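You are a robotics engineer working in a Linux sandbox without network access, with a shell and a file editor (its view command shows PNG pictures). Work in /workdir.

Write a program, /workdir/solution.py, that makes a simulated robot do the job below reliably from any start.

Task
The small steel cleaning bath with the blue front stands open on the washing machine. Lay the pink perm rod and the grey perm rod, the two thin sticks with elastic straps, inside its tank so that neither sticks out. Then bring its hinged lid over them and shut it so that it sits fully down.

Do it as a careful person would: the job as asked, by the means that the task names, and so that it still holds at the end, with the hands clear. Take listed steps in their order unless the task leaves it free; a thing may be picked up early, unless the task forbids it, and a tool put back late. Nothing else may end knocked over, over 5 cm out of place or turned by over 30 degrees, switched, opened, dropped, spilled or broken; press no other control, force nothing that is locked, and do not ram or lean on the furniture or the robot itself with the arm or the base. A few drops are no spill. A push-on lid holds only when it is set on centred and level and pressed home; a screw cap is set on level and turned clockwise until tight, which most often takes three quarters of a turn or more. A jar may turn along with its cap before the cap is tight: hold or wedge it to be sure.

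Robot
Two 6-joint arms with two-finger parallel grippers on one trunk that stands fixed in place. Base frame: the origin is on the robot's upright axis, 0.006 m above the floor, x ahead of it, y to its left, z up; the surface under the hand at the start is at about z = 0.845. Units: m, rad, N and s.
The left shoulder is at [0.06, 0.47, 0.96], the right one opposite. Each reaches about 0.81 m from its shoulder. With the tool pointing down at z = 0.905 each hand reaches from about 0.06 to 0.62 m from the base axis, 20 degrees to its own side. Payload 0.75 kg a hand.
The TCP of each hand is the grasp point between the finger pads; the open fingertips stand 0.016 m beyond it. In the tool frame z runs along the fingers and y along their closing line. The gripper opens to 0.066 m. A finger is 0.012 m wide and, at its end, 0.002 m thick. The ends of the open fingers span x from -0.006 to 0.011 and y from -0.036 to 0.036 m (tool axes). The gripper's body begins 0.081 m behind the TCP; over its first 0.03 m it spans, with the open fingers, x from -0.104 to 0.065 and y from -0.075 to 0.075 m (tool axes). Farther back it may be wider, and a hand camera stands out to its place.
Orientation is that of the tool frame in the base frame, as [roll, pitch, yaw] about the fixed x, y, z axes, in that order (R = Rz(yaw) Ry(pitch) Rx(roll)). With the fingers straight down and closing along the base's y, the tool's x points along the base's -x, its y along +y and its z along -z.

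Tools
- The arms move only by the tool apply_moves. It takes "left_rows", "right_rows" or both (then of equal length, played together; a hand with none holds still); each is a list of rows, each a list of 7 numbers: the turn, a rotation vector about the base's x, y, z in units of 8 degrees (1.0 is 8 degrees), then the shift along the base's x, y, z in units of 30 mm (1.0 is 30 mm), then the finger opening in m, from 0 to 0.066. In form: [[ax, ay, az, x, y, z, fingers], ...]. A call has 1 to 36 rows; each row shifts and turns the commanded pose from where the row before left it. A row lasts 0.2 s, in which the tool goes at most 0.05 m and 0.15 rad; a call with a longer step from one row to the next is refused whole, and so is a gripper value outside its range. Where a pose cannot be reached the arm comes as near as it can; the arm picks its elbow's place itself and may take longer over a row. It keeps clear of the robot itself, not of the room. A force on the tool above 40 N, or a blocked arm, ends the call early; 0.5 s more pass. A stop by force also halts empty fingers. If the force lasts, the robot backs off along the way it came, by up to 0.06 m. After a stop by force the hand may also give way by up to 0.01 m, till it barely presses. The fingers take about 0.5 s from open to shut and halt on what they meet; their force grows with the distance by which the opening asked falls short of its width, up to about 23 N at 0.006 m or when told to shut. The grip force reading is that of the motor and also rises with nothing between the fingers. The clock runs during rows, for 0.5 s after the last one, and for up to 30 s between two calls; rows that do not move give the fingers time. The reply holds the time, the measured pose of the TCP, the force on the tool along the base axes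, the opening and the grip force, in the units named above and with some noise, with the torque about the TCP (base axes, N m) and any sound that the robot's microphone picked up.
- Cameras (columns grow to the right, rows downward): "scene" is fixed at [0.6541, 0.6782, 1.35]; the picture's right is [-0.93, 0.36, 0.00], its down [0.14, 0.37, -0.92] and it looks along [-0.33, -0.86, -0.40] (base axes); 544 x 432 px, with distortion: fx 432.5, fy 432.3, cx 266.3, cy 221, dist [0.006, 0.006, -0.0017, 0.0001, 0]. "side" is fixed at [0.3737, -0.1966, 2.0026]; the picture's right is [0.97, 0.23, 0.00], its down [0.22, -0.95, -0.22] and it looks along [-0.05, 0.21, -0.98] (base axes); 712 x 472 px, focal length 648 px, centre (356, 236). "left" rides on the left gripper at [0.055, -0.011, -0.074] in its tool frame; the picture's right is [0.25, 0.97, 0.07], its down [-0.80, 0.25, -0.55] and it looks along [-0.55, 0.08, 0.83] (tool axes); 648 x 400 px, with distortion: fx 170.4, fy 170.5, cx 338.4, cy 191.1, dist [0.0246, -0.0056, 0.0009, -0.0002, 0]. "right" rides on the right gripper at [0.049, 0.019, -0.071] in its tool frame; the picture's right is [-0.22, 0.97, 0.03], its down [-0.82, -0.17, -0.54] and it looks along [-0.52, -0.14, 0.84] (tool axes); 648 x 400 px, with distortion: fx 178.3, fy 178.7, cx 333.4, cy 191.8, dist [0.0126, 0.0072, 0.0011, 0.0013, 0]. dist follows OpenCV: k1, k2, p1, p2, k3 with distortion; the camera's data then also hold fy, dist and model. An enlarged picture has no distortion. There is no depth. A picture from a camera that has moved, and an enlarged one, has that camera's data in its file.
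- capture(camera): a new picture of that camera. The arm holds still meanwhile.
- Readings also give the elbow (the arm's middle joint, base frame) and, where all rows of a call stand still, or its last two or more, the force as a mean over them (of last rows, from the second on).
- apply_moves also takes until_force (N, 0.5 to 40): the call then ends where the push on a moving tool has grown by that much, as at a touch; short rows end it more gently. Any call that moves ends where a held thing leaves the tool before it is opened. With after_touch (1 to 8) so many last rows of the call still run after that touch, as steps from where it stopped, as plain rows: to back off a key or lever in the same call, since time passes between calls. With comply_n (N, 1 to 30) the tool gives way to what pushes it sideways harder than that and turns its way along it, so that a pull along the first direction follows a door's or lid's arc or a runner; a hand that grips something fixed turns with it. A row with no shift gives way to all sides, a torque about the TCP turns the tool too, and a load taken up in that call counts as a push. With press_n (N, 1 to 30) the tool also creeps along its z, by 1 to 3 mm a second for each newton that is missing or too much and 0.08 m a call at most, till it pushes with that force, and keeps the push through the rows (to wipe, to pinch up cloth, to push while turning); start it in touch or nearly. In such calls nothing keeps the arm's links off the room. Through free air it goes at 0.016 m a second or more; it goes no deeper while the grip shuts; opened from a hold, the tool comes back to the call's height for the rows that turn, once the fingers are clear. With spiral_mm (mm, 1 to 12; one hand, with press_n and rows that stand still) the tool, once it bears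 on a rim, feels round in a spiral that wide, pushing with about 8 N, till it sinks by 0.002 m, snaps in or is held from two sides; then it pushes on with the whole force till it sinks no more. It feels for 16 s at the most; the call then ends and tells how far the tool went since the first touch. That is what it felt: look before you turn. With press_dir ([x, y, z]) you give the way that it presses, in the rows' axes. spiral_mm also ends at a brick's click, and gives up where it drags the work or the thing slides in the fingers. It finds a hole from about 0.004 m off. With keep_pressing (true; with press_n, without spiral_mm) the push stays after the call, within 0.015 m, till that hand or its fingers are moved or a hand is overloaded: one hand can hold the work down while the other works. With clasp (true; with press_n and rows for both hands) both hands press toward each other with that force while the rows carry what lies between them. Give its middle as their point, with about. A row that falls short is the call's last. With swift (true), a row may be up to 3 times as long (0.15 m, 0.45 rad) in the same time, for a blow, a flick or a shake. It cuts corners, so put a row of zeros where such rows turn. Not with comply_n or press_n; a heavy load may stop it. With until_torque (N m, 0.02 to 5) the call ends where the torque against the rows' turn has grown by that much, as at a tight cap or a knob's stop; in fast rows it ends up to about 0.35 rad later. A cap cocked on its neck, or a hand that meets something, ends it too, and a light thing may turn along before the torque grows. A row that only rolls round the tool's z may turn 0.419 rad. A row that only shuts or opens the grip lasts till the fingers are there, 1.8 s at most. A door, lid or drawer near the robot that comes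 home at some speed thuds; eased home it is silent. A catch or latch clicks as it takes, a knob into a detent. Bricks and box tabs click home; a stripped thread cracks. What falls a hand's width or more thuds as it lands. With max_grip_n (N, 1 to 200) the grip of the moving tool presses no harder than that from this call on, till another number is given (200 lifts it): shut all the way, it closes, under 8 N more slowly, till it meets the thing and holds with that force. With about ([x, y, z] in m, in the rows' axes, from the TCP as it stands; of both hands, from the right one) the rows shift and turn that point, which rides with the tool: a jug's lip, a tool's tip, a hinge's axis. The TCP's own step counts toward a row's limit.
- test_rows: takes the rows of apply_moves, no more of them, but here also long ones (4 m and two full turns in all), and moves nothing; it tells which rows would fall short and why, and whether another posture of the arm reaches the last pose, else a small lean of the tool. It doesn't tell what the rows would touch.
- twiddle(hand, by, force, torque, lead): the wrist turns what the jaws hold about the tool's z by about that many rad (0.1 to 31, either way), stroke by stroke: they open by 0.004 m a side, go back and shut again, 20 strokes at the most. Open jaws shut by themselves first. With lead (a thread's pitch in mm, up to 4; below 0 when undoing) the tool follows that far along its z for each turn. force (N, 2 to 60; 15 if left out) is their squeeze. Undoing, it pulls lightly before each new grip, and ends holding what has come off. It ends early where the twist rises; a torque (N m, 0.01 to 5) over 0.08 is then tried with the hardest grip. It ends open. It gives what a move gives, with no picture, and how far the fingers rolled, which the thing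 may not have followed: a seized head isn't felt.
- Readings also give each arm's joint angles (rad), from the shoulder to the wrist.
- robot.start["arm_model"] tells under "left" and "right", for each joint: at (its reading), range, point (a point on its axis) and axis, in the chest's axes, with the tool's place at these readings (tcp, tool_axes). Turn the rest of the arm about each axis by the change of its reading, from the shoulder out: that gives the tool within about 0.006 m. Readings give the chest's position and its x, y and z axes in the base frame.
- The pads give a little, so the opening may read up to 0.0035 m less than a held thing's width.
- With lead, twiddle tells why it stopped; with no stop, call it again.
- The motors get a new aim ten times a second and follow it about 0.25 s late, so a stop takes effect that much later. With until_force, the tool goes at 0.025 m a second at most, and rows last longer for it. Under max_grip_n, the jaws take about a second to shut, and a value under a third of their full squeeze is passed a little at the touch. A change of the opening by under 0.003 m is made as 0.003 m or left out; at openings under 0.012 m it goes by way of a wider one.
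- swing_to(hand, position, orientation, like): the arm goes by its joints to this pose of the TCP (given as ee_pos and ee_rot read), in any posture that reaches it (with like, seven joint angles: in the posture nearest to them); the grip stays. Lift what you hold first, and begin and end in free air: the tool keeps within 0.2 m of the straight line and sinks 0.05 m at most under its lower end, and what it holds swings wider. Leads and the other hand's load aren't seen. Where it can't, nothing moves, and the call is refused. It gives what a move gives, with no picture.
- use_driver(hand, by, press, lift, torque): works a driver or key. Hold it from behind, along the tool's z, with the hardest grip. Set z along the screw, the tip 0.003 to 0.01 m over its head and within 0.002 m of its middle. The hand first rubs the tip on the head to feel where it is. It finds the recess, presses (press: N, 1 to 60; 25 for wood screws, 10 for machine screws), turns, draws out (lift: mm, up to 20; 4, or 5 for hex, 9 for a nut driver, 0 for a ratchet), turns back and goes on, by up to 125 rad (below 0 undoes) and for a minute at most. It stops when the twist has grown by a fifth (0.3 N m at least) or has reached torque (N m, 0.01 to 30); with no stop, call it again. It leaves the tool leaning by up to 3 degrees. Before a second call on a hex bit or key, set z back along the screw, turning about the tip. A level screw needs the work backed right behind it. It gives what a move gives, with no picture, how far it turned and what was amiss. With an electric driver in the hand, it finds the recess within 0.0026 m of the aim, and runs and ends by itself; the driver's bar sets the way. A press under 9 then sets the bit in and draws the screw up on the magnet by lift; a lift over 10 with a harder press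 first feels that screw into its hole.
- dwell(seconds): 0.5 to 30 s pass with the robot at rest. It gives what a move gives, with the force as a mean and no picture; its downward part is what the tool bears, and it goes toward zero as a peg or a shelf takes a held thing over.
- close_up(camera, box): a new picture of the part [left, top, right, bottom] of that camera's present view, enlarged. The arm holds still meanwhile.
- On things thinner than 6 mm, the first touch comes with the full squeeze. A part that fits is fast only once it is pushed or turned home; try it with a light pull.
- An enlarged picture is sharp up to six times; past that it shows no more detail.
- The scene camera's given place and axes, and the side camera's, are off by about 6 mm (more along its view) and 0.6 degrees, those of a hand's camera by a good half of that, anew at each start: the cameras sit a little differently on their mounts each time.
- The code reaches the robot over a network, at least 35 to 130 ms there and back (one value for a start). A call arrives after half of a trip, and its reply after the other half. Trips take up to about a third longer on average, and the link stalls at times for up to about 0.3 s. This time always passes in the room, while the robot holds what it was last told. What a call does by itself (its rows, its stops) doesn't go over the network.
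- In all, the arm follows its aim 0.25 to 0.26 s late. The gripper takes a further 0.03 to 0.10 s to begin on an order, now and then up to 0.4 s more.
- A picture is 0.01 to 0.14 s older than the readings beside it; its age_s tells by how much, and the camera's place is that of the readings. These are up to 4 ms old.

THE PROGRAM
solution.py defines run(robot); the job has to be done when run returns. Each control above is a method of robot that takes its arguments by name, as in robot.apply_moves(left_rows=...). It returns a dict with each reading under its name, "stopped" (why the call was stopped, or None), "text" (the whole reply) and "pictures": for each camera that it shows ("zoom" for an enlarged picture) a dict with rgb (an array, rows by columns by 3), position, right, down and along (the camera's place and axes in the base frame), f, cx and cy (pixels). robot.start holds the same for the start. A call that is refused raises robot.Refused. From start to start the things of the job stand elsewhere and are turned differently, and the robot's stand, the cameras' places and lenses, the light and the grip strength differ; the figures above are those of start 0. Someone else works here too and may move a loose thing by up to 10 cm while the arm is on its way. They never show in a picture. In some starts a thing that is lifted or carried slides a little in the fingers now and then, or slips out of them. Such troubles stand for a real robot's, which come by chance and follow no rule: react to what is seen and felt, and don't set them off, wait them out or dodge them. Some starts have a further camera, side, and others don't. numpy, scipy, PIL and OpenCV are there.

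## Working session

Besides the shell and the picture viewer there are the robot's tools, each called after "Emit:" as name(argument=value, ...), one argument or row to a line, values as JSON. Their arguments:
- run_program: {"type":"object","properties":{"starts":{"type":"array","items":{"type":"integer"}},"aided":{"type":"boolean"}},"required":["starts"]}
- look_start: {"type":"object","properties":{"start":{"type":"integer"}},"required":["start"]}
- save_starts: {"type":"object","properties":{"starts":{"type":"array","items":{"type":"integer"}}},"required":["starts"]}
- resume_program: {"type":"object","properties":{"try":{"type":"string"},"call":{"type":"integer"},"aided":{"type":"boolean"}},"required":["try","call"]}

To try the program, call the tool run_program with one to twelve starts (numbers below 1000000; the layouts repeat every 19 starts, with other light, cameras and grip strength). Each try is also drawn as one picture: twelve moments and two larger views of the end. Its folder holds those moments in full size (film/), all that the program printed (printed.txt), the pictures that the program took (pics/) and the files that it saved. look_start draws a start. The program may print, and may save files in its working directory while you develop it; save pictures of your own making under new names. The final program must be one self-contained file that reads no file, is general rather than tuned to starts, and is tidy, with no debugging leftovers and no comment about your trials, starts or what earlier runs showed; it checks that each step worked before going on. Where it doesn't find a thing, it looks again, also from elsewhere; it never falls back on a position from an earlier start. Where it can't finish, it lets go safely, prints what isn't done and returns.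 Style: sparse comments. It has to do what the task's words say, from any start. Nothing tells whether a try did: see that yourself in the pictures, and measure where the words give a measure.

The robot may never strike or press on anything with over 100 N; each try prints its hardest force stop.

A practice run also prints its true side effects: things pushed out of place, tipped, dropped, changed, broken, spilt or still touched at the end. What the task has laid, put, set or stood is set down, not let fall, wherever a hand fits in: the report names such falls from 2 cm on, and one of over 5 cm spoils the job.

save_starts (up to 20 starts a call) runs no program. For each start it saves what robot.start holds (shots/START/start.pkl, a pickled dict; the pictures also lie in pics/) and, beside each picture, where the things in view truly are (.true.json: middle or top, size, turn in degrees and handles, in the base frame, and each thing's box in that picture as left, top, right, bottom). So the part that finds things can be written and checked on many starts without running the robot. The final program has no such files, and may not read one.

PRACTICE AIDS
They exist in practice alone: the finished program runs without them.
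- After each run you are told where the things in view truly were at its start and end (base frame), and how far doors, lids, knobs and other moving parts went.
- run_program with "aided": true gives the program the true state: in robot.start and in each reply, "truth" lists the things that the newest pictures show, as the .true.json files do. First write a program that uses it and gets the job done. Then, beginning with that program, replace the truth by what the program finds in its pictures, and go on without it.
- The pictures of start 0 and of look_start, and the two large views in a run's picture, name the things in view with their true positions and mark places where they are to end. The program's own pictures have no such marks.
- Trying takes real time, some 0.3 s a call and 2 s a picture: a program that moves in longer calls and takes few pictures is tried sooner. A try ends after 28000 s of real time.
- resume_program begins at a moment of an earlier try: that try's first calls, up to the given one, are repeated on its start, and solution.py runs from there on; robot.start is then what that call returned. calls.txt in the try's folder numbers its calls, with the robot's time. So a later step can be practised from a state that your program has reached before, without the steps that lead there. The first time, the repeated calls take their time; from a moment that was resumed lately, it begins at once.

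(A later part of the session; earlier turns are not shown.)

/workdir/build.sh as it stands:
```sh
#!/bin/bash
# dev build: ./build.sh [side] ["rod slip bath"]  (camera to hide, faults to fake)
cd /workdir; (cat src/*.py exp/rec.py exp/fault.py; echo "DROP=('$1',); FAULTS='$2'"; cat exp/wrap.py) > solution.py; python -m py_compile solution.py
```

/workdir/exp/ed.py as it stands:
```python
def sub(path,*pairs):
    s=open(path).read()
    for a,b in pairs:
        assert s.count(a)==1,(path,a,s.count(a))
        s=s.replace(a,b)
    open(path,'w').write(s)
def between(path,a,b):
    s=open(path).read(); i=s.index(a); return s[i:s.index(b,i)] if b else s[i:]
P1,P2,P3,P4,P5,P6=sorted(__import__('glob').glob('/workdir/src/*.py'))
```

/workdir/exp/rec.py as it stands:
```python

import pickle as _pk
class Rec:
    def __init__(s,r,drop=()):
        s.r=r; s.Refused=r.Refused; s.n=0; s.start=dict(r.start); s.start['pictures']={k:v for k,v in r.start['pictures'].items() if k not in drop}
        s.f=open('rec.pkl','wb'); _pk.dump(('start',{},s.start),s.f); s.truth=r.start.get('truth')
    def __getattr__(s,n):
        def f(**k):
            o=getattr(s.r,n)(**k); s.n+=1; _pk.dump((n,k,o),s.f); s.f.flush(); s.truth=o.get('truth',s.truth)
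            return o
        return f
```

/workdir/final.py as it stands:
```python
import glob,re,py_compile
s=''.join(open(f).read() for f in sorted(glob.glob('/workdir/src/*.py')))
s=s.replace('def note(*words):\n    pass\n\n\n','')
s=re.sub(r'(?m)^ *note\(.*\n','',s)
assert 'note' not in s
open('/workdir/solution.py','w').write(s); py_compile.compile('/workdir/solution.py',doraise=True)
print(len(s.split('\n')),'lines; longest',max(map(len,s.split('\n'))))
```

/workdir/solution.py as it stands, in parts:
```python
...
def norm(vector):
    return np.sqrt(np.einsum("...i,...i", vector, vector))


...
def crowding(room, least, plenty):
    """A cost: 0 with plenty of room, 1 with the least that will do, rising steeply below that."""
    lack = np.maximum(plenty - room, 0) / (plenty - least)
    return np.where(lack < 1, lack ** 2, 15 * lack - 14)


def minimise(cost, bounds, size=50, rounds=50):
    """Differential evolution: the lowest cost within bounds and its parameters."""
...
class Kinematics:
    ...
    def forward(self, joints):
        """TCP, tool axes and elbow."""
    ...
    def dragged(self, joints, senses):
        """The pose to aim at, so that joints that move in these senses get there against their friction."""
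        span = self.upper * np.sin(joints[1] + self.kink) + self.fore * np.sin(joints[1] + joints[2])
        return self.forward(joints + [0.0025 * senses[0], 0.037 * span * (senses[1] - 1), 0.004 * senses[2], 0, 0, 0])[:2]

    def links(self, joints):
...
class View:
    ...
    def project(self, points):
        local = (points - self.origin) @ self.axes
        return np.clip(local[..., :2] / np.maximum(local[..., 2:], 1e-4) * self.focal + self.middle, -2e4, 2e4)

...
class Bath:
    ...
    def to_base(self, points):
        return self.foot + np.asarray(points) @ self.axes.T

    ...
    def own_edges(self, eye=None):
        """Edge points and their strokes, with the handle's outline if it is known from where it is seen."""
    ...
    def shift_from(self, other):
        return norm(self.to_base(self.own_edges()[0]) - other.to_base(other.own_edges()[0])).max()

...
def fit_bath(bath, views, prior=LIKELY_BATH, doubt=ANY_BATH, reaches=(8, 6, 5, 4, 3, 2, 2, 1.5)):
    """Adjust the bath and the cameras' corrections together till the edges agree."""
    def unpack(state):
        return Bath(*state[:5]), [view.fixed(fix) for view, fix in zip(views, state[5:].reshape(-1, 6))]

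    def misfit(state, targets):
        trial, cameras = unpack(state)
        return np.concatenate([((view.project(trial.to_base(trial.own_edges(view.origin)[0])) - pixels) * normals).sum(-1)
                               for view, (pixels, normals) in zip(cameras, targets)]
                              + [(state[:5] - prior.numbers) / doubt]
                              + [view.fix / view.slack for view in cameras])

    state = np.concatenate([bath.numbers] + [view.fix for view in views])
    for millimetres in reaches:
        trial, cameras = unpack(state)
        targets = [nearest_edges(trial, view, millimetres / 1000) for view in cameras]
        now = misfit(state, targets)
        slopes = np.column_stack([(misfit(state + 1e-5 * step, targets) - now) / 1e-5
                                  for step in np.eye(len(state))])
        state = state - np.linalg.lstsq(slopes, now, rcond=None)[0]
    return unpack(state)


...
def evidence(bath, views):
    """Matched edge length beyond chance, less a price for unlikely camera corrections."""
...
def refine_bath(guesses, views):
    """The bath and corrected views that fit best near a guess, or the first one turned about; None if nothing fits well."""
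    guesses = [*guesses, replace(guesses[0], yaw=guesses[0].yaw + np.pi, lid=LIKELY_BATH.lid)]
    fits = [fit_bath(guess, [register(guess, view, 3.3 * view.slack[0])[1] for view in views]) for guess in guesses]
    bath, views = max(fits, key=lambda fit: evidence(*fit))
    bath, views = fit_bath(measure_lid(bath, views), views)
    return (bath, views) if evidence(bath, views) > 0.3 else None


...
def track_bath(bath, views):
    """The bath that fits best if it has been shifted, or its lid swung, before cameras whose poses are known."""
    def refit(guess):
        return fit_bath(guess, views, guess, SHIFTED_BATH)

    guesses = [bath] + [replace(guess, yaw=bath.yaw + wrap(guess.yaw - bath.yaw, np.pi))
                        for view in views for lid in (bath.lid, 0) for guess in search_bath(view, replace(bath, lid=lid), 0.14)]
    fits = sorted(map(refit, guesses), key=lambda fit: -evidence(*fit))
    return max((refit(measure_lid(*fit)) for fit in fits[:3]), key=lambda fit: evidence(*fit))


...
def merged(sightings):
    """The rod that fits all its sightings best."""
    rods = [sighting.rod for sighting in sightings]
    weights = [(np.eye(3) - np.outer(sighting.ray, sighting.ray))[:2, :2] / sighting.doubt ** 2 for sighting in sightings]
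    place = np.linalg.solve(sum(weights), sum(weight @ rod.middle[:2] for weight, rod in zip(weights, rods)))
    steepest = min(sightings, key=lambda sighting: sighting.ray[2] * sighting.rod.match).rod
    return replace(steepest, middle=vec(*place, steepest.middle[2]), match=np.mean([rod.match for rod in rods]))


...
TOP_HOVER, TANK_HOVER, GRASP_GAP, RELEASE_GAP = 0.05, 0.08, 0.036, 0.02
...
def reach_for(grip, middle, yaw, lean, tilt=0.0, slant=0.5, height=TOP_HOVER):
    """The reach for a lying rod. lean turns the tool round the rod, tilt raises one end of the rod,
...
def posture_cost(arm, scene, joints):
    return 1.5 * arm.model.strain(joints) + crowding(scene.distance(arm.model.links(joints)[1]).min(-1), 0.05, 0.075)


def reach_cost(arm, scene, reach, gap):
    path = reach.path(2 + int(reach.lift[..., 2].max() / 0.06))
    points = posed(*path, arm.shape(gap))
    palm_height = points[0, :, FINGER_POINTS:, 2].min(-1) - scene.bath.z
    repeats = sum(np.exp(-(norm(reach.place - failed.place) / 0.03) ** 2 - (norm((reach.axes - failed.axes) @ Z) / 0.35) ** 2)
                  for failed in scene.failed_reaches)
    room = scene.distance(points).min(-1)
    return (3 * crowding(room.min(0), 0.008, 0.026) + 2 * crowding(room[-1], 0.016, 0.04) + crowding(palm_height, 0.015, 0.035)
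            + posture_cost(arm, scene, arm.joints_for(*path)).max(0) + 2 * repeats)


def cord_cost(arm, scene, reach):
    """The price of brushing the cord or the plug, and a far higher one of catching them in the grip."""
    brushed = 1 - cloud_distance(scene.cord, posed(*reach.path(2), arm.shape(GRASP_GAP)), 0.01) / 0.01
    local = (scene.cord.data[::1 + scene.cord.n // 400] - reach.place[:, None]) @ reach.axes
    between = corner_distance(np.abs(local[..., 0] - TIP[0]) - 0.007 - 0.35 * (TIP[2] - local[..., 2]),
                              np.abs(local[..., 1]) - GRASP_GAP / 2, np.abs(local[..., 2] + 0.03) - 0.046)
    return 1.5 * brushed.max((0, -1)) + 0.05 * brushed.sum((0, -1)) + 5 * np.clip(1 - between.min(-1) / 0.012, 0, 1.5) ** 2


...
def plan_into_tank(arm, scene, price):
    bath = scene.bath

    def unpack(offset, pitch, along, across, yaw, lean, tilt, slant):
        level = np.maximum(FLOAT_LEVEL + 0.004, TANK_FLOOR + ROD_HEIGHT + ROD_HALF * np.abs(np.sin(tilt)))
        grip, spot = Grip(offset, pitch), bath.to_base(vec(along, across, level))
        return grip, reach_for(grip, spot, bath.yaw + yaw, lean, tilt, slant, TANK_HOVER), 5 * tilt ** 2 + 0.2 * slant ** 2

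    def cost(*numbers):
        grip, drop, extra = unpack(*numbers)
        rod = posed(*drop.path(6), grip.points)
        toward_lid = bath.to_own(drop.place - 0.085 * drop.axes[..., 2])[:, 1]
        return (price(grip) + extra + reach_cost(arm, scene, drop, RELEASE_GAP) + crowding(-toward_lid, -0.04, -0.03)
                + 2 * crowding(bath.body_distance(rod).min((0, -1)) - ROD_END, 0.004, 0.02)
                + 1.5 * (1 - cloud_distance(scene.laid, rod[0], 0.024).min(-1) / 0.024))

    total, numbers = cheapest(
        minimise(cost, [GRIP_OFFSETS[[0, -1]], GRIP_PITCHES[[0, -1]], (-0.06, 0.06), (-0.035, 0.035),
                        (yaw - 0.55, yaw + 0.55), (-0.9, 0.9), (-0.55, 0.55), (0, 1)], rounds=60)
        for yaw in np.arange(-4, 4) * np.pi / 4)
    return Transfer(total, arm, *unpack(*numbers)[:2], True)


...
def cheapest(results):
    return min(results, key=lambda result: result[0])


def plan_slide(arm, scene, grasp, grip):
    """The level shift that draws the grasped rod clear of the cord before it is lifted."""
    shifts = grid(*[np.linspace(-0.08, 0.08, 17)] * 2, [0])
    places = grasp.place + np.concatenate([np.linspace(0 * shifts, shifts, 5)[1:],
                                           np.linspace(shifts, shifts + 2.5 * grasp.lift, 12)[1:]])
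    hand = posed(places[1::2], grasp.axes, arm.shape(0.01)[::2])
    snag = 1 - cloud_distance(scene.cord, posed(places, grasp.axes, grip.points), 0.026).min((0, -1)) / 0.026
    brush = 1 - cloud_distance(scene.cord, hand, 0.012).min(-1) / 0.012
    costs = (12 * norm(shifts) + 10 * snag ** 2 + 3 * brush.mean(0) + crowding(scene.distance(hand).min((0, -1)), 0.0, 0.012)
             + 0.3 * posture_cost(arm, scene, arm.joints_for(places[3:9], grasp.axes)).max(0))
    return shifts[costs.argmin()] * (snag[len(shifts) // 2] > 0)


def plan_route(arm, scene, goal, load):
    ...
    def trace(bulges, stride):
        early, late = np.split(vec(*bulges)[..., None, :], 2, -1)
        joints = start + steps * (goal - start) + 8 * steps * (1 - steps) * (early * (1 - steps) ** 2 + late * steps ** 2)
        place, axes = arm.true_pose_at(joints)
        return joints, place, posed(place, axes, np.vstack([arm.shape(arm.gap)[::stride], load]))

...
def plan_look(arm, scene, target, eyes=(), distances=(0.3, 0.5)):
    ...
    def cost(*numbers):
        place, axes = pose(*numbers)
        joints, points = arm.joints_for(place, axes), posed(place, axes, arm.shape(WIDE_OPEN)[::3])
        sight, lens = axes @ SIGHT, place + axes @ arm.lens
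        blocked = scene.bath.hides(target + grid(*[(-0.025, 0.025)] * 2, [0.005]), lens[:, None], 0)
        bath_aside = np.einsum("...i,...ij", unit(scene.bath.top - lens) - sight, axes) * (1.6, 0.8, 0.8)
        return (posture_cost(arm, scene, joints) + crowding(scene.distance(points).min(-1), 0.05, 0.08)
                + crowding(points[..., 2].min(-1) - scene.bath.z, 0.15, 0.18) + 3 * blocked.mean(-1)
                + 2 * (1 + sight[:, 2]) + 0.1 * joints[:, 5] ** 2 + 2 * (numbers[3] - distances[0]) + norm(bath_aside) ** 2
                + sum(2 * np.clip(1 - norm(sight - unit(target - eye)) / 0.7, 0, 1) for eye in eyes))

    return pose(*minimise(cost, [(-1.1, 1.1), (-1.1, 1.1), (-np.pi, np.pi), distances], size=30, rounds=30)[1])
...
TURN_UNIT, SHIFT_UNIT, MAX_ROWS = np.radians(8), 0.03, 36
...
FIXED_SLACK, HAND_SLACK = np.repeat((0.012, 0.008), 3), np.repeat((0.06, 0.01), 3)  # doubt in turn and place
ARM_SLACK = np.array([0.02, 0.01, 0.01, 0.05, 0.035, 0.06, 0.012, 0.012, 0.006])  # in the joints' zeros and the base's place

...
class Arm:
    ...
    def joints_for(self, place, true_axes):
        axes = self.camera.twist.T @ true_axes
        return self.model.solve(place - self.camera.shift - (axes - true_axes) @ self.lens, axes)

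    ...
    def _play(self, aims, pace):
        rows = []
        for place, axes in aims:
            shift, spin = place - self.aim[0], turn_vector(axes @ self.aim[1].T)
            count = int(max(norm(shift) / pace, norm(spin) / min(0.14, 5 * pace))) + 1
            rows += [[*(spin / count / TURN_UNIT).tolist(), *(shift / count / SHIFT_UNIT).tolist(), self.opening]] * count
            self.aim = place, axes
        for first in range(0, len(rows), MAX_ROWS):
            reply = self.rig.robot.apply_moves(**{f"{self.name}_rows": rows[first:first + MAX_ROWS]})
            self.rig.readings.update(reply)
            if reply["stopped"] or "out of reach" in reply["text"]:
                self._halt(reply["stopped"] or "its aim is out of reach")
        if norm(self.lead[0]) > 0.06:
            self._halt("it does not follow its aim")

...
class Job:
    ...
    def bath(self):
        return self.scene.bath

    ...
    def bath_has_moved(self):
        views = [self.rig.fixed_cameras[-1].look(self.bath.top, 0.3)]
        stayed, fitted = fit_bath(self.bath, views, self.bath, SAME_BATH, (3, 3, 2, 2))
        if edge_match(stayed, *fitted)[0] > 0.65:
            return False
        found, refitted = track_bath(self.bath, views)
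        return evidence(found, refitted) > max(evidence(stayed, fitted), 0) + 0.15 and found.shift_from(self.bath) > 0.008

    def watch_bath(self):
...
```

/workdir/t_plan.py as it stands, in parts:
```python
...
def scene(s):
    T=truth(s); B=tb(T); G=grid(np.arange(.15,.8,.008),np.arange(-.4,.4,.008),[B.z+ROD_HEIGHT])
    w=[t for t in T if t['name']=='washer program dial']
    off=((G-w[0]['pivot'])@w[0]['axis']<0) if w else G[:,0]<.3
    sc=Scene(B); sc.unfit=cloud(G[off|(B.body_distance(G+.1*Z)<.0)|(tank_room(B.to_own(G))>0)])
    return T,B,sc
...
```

```bash
cd /workdir && cp solution.py /tmp/before.py && python - <<'E'
exec(open('/workdir/exp/ed.py').read())
sub(P1,('''        return self.forward(joints + [0.0025 * senses[0], 0.037 * span * (senses[1] - 1), 0.004 * senses[2], 0, 0, 0])[:2]
''','''        drag = [0.0025 * senses[0], 0.037 * span * (senses[1] - 1), 0.004 * senses[2], 0, 0, 0]
        return self.forward(joints + drag)[:2]
'''))
sub(P2,(between(P2,'        return np.concatenate([((view.project(trial','\n    state = np.concatenate([bath.numbers]'),
'''        misses = [((view.project(trial.to_base(trial.own_edges(view.origin)[0])) - pixels) * normals).sum(-1)
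                  for view, (pixels, normals) in zip(cameras, targets)]
        fixes = [view.fix / view.slack for view in cameras]
        return np.concatenate([*misses, (state[:5] - prior.numbers) / doubt, *fixes])
'''),
('"""The bath and corrected views that fit best near a guess, or the first one turned about; None if nothing fits well."""',
 '"""The bath and corrected views that fit best near a guess, or the first one turned about, if they fit well."""'),
('''                        for view in views for lid in (bath.lid, 0) for guess in search_bath''','''                        for view in views for lid in (bath.lid, 0)
                        for guess in search_bath'''))
sub(P3,('''[:2, :2] / sighting.doubt ** 2 for sighting in sightings]''','''[:2, :2] / sighting.doubt ** 2
               for sighting in sightings]'''))
sub(P4,('''/ 0.03) ** 2 - (norm((reach.axes - failed.axes) @ Z) / 0.35) ** 2)
                  for failed in scene.failed_reaches)''','''/ 0.03) ** 2
                         - (norm((reach.axes - failed.axes) @ Z) / 0.35) ** 2) for failed in scene.failed_reaches)'''),
('''0.016, 0.04) + crowding(palm_height, 0.015, 0.035)
            + posture_cost(arm, scene, arm.joints_for(*path)).max(0) + 2 * repeats)''','''0.016, 0.04) + 2 * repeats
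            + crowding(palm_height, 0.015, 0.035) + posture_cost(arm, scene, arm.joints_for(*path)).max(0))'''),
('''    return 1.5 * brushed.max((0, -1)) + 0.05 * brushed.sum((0, -1)) + 5 * np.clip(1 - between.min(-1) / 0.012, 0, 1.5) ** 2
''','''    caught = np.clip(1 - between.min(-1) / 0.012, 0, 1.5)
    return 1.5 * brushed.max((0, -1)) + 0.05 * brushed.sum((0, -1)) + 5 * caught ** 2
'''),
('''        return grip, reach_for(grip, spot, bath.yaw + yaw, lean, tilt, slant, TANK_HOVER), 5 * tilt ** 2 + 0.2 * slant ** 2
''','''        drop = reach_for(grip, spot, bath.yaw + yaw, lean, tilt, slant, TANK_HOVER)
        return grip, drop, 5 * tilt ** 2 + 0.2 * slant ** 2
'''),
('''3 * brush.mean(0) + crowding(''','''3 * brush.mean(0)
             + crowding('''),
('''        joints = start + steps * (goal - start) + 8 * steps * (1 - steps) * (early * (1 - steps) ** 2 + late * steps ** 2)
''','''        detour = 8 * steps * (1 - steps) * (early * (1 - steps) ** 2 + late * steps ** 2)
        joints = start + steps * (goal - start) + detour
'''),
('''2 * (numbers[3] - distances[0]) + norm(bath_aside) ** 2
                + sum(''','''2 * (numbers[3] - distances[0])
                + norm(bath_aside) ** 2
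                + sum('''),
('''    total, numbers = cheapest(
        minimise(cost, [side, (0.07, 0.12), (-1.4, 1.4), (-1.4, 1.4), (-np.pi, np.pi), (-0.7, 0.7), (-0.7, 0.7)], size=30)
        for side in ((-0.084, -0.055), (0.055, 0.084)))
''','''    bounds = [(0.07, 0.12), (-1.4, 1.4), (-1.4, 1.4), (-np.pi, np.pi), (-0.7, 0.7), (-0.7, 0.7)]
    total, numbers = cheapest(minimise(cost, [side, *bounds], size=30) for side in ((-0.084, -0.055), (0.055, 0.084)))
'''))
sub(P5,("  # in the joints' zeros and the base's place","  # in joint zeros and base place"),
('''            rows += [[*(spin / count / TURN_UNIT).tolist(), *(shift / count / SHIFT_UNIT).tolist(), self.opening]] * count
''','''            rows += [np.r_[spin / count / TURN_UNIT, shift / count / SHIFT_UNIT, self.opening].tolist()] * count
'''))
sub(P6,('''        return evidence(found, refitted) > max(evidence(stayed, fitted), 0) + 0.15 and found.shift_from(self.bath) > 0.008
''','''        gain = evidence(found, refitted) - max(evidence(stayed, fitted), 0)
        return gain > 0.15 and found.shift_from(self.bath) > 0.008
'''))
E
python final.py && diff /tmp/before.py solution.py | grep -c '^>' && rm -rf exp/src_017 && cp -r src exp/src_017 && sed -n '/^class Job/,/^    # ---- finding the rods/p' solution.py && python - <<'E'
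import random
random.seed(11)
print([19*random.randint(5,52000)+L for L in [2,9,14,16,12,6,8,3,10,13,1,4,0,5,7,11,15,18]])
E
```

```text
1757 lines; longest 120
31
class Job:
    def __init__(self, robot):
        self.rig = Rig(robot)
        self.scene = None
        self.surveyed = False
        self.overviews = {}
        self.busy = None  # the arm that is over the top
        self.held = None  # the grip in which it holds a rod
        self.transfers = {}  # by colour, the last one begun
        self.released = set()  # colours let go inside the tank

    @property
    def bath(self):
        return self.scene.bath

    # ---- getting about

    def nearest_arm(self, point):
        return min(self.rig.arms, key=lambda arm: norm(point - arm.model.shoulder))

    def other_arm(self, arm):
        return next(other for other in self.rig.arms if other is not arm)

    def engage(self, arm):
        """Only one arm at a time is over the top."""
        if self.busy not in (None, arm):
            self.busy.follow(plan_route(self.busy, self.scene, lookout(self.busy), NO_LOAD)[0], 0.04)
            if self.busy.opening < WIDE_OPEN:
                self.busy.set_opening(WIDE_OPEN)
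        self.busy = arm

    def travel(self, arm, pose, load=NO_LOAD, berth=-np.inf):
        """Go to a pose, or as far toward it as leaves the hand that berth. Look at the bath before getting near it."""
        self.engage(arm)
        if np.abs(arm.joints_for(*pose) - arm.joints).max() > 0.35:
            arm.leave_posture()
        postures, room = plan_route(arm, self.scene, arm.joints_for(*pose), load)
        if room.min() < min(room[0], room[-1], 0.02) - 0.012:
            raise Setback(f"the {arm.name} arm finds no clear way")
        pause, end = (max([0, *np.flatnonzero(room > least)]) for least in (WIDE_BERTH, berth))
        if pause:
            arm.follow(postures[:pause + 1])
        if end > pause:
            self.watch_bath()
            arm.follow(postures[pause:end + 1])

    def back_off(self):
        """After a setback: free the hand, keep a rod that it holds, and see where the bath is."""
        arm = self.busy
        if arm:
            if self.held and not arm.holds_rod:
                self.held = None
                arm.set_opening(np.clip(arm.gap + 0.008, RELEASE_GAP, WIDE_OPEN))
            place, axes = arm.true_pose
            if place[2] < self.bath.z + 0.3:
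                arm.rise(0.045 * (Z - axes[:, 2]))
            if not self.held:
                self.engage(None)
        if self.surveyed:
            self.follow_bath()

    def persist(self, step, *arguments):
        """Repeat a step till it reports success."""
        setbacks, troubled = 0, False
        for _ in range(MAX_ROUNDS):
            try:
                if troubled:
                    self.back_off()
                troubled = False
                if setbacks >= MAX_SETBACKS:
                    break
                if step(*arguments):
                    return True
            except (Setback, self.rig.robot.Refused) as setback:
                print("Setback:", setback)
                setbacks, troubled = setbacks + getattr(setback, "weight", 1), True
        return False

    # ---- the bath

    def place_bath(self, bath, views):
        self.scene, self.overviews = Scene(bath), {}
        self.map_top(*views)

    def find_bath(self):
        """Find the bath from afar. The hands look too where one camera is all there is, or in doubt."""
        views = [camera.look() for camera in self.rig.fixed_cameras]
        found = len(views) > 1 and not self.scene and locate_bath(views)
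        if not found:
            for arm in self.rig.arms:
                raise_arm(arm, LIKELY_BATH.top)
                views.append(arm.camera.look(LIKELY_BATH.top, 0.3))
                raise_arm(arm)
            found = locate_bath(views)
        if not found:
            raise NotFound("the bath is not to be seen")
        self.place_bath(*found)

    def survey(self):
        """Find the bath, then fit it and all cameras to each other by close views."""
        self.busy = None
        for camera in self.rig.fixed_cameras:
            camera.forget()
        for arm in self.rig.arms:
            arm.forget()
            raise_arm(arm)
        self.find_bath()
        views = [camera.look(self.bath.top, 0.22) for camera in self.rig.fixed_cameras]
        for arm in self.rig.arms:
            self.travel(arm, plan_look(arm, self.scene, self.bath.top, distances=(0.34, 0.5)))
            views.append(arm.camera.look(self.bath.top, 0.28))
        bath, views = refine_bath([self.bath], views) or (self.bath, views)
        if not all(shows_bath(view, bath) for view in views if view.camera.arm):
            raise Setback("the hands do not see the bath where it should be")
        for k, view in enumerate(views):
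            if view.camera.arm:
                view.camera.arm.calibrate(view, bath.top)
            else:
                view.camera.learn(view)
                views[k] = self.overviews[view.camera.name].fixed(view.fix)
        self.place_bath(bath, views)
        self.surveyed = True
        return True

    def bath_has_moved(self):
        views = [self.rig.fixed_cameras[-1].look(self.bath.top, 0.3)]
        stayed, fitted = fit_bath(self.bath, views, self.bath, SAME_BATH, (3, 3, 2, 2))
        if edge_match(stayed, *fitted)[0] > 0.65:
            return False
        found, refitted = track_bath(self.bath, views)
        gain = evidence(found, refitted) - max(evidence(stayed, fitted), 0)
        return gain > 0.15 and found.shift_from(self.bath) > 0.008

    def watch_bath(self):
        if self.surveyed and self.bath_has_moved():
            raise Setback("the bath is not where it was")

    def follow_bath(self, *hand_views):
        """Find the bath anew if it has been moved, and measure its lid."""
        if self.bath_has_moved():
            views = [camera.look() for camera in self.rig.fixed_cameras]
            self.place_bath(*track_bath(self.bath, views))
        views = [camera.look(self.bath.top, 0.2) for camera in self.rig.fixed_cameras]
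        self.scene.bath = measure_lid(self.bath, [*views, *hand_views])

    def sight_bath(self, arm, point=None, radius=0.18):
        """Learn the hand's error from how its camera sees the bath. Returns the view, or None if it doesn't fit."""
        view = arm.camera.look(self.bath.top if point is None else point, radius)
        bath, view = register(self.bath, view)
        if not shows_bath(view, bath):
            return None
        if norm(view.fix / view.slack) > 2.5:
            self.watch_bath()
        arm.calibrate(view, self.bath.top)
        return view

    def check_bath(self, arm):
        view = self.sight_bath(arm)
        if not view:
            raise Setback(f"the {arm.name} hand does not see the bath where it should be")
        return view

    def map_top(self, *views):
        self.overviews.update({view.camera.name: view for view in views})
        views = list(self.overviews.values())
        self.scene.mugs = find_mugs(views, self.bath)
        self.scene.unfit = cloud(find_unfit(views, self.bath) + ROD_HEIGHT * Z)

    # ---- finding the rods
[563390, 697119, 972852, 579915, 562716, 632440, 731489, 236553, 230024, 637520, 592497, 784400, 764579, 987492, 231921, 117298, 556183, 377890]
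```

```bash
cd /workdir && ./build.sh side "" && python - <<'E'
import random
random.seed(12)
print([19*random.randint(5,52000)+L for L in [0,1,3,4,5,7,8,10,11,13,15,18]])
E
```

```text
[591014, 335028, 818770, 658962, 829887, 435639, 177658, 475314, 13615, 466729, 600947, 341353]
```

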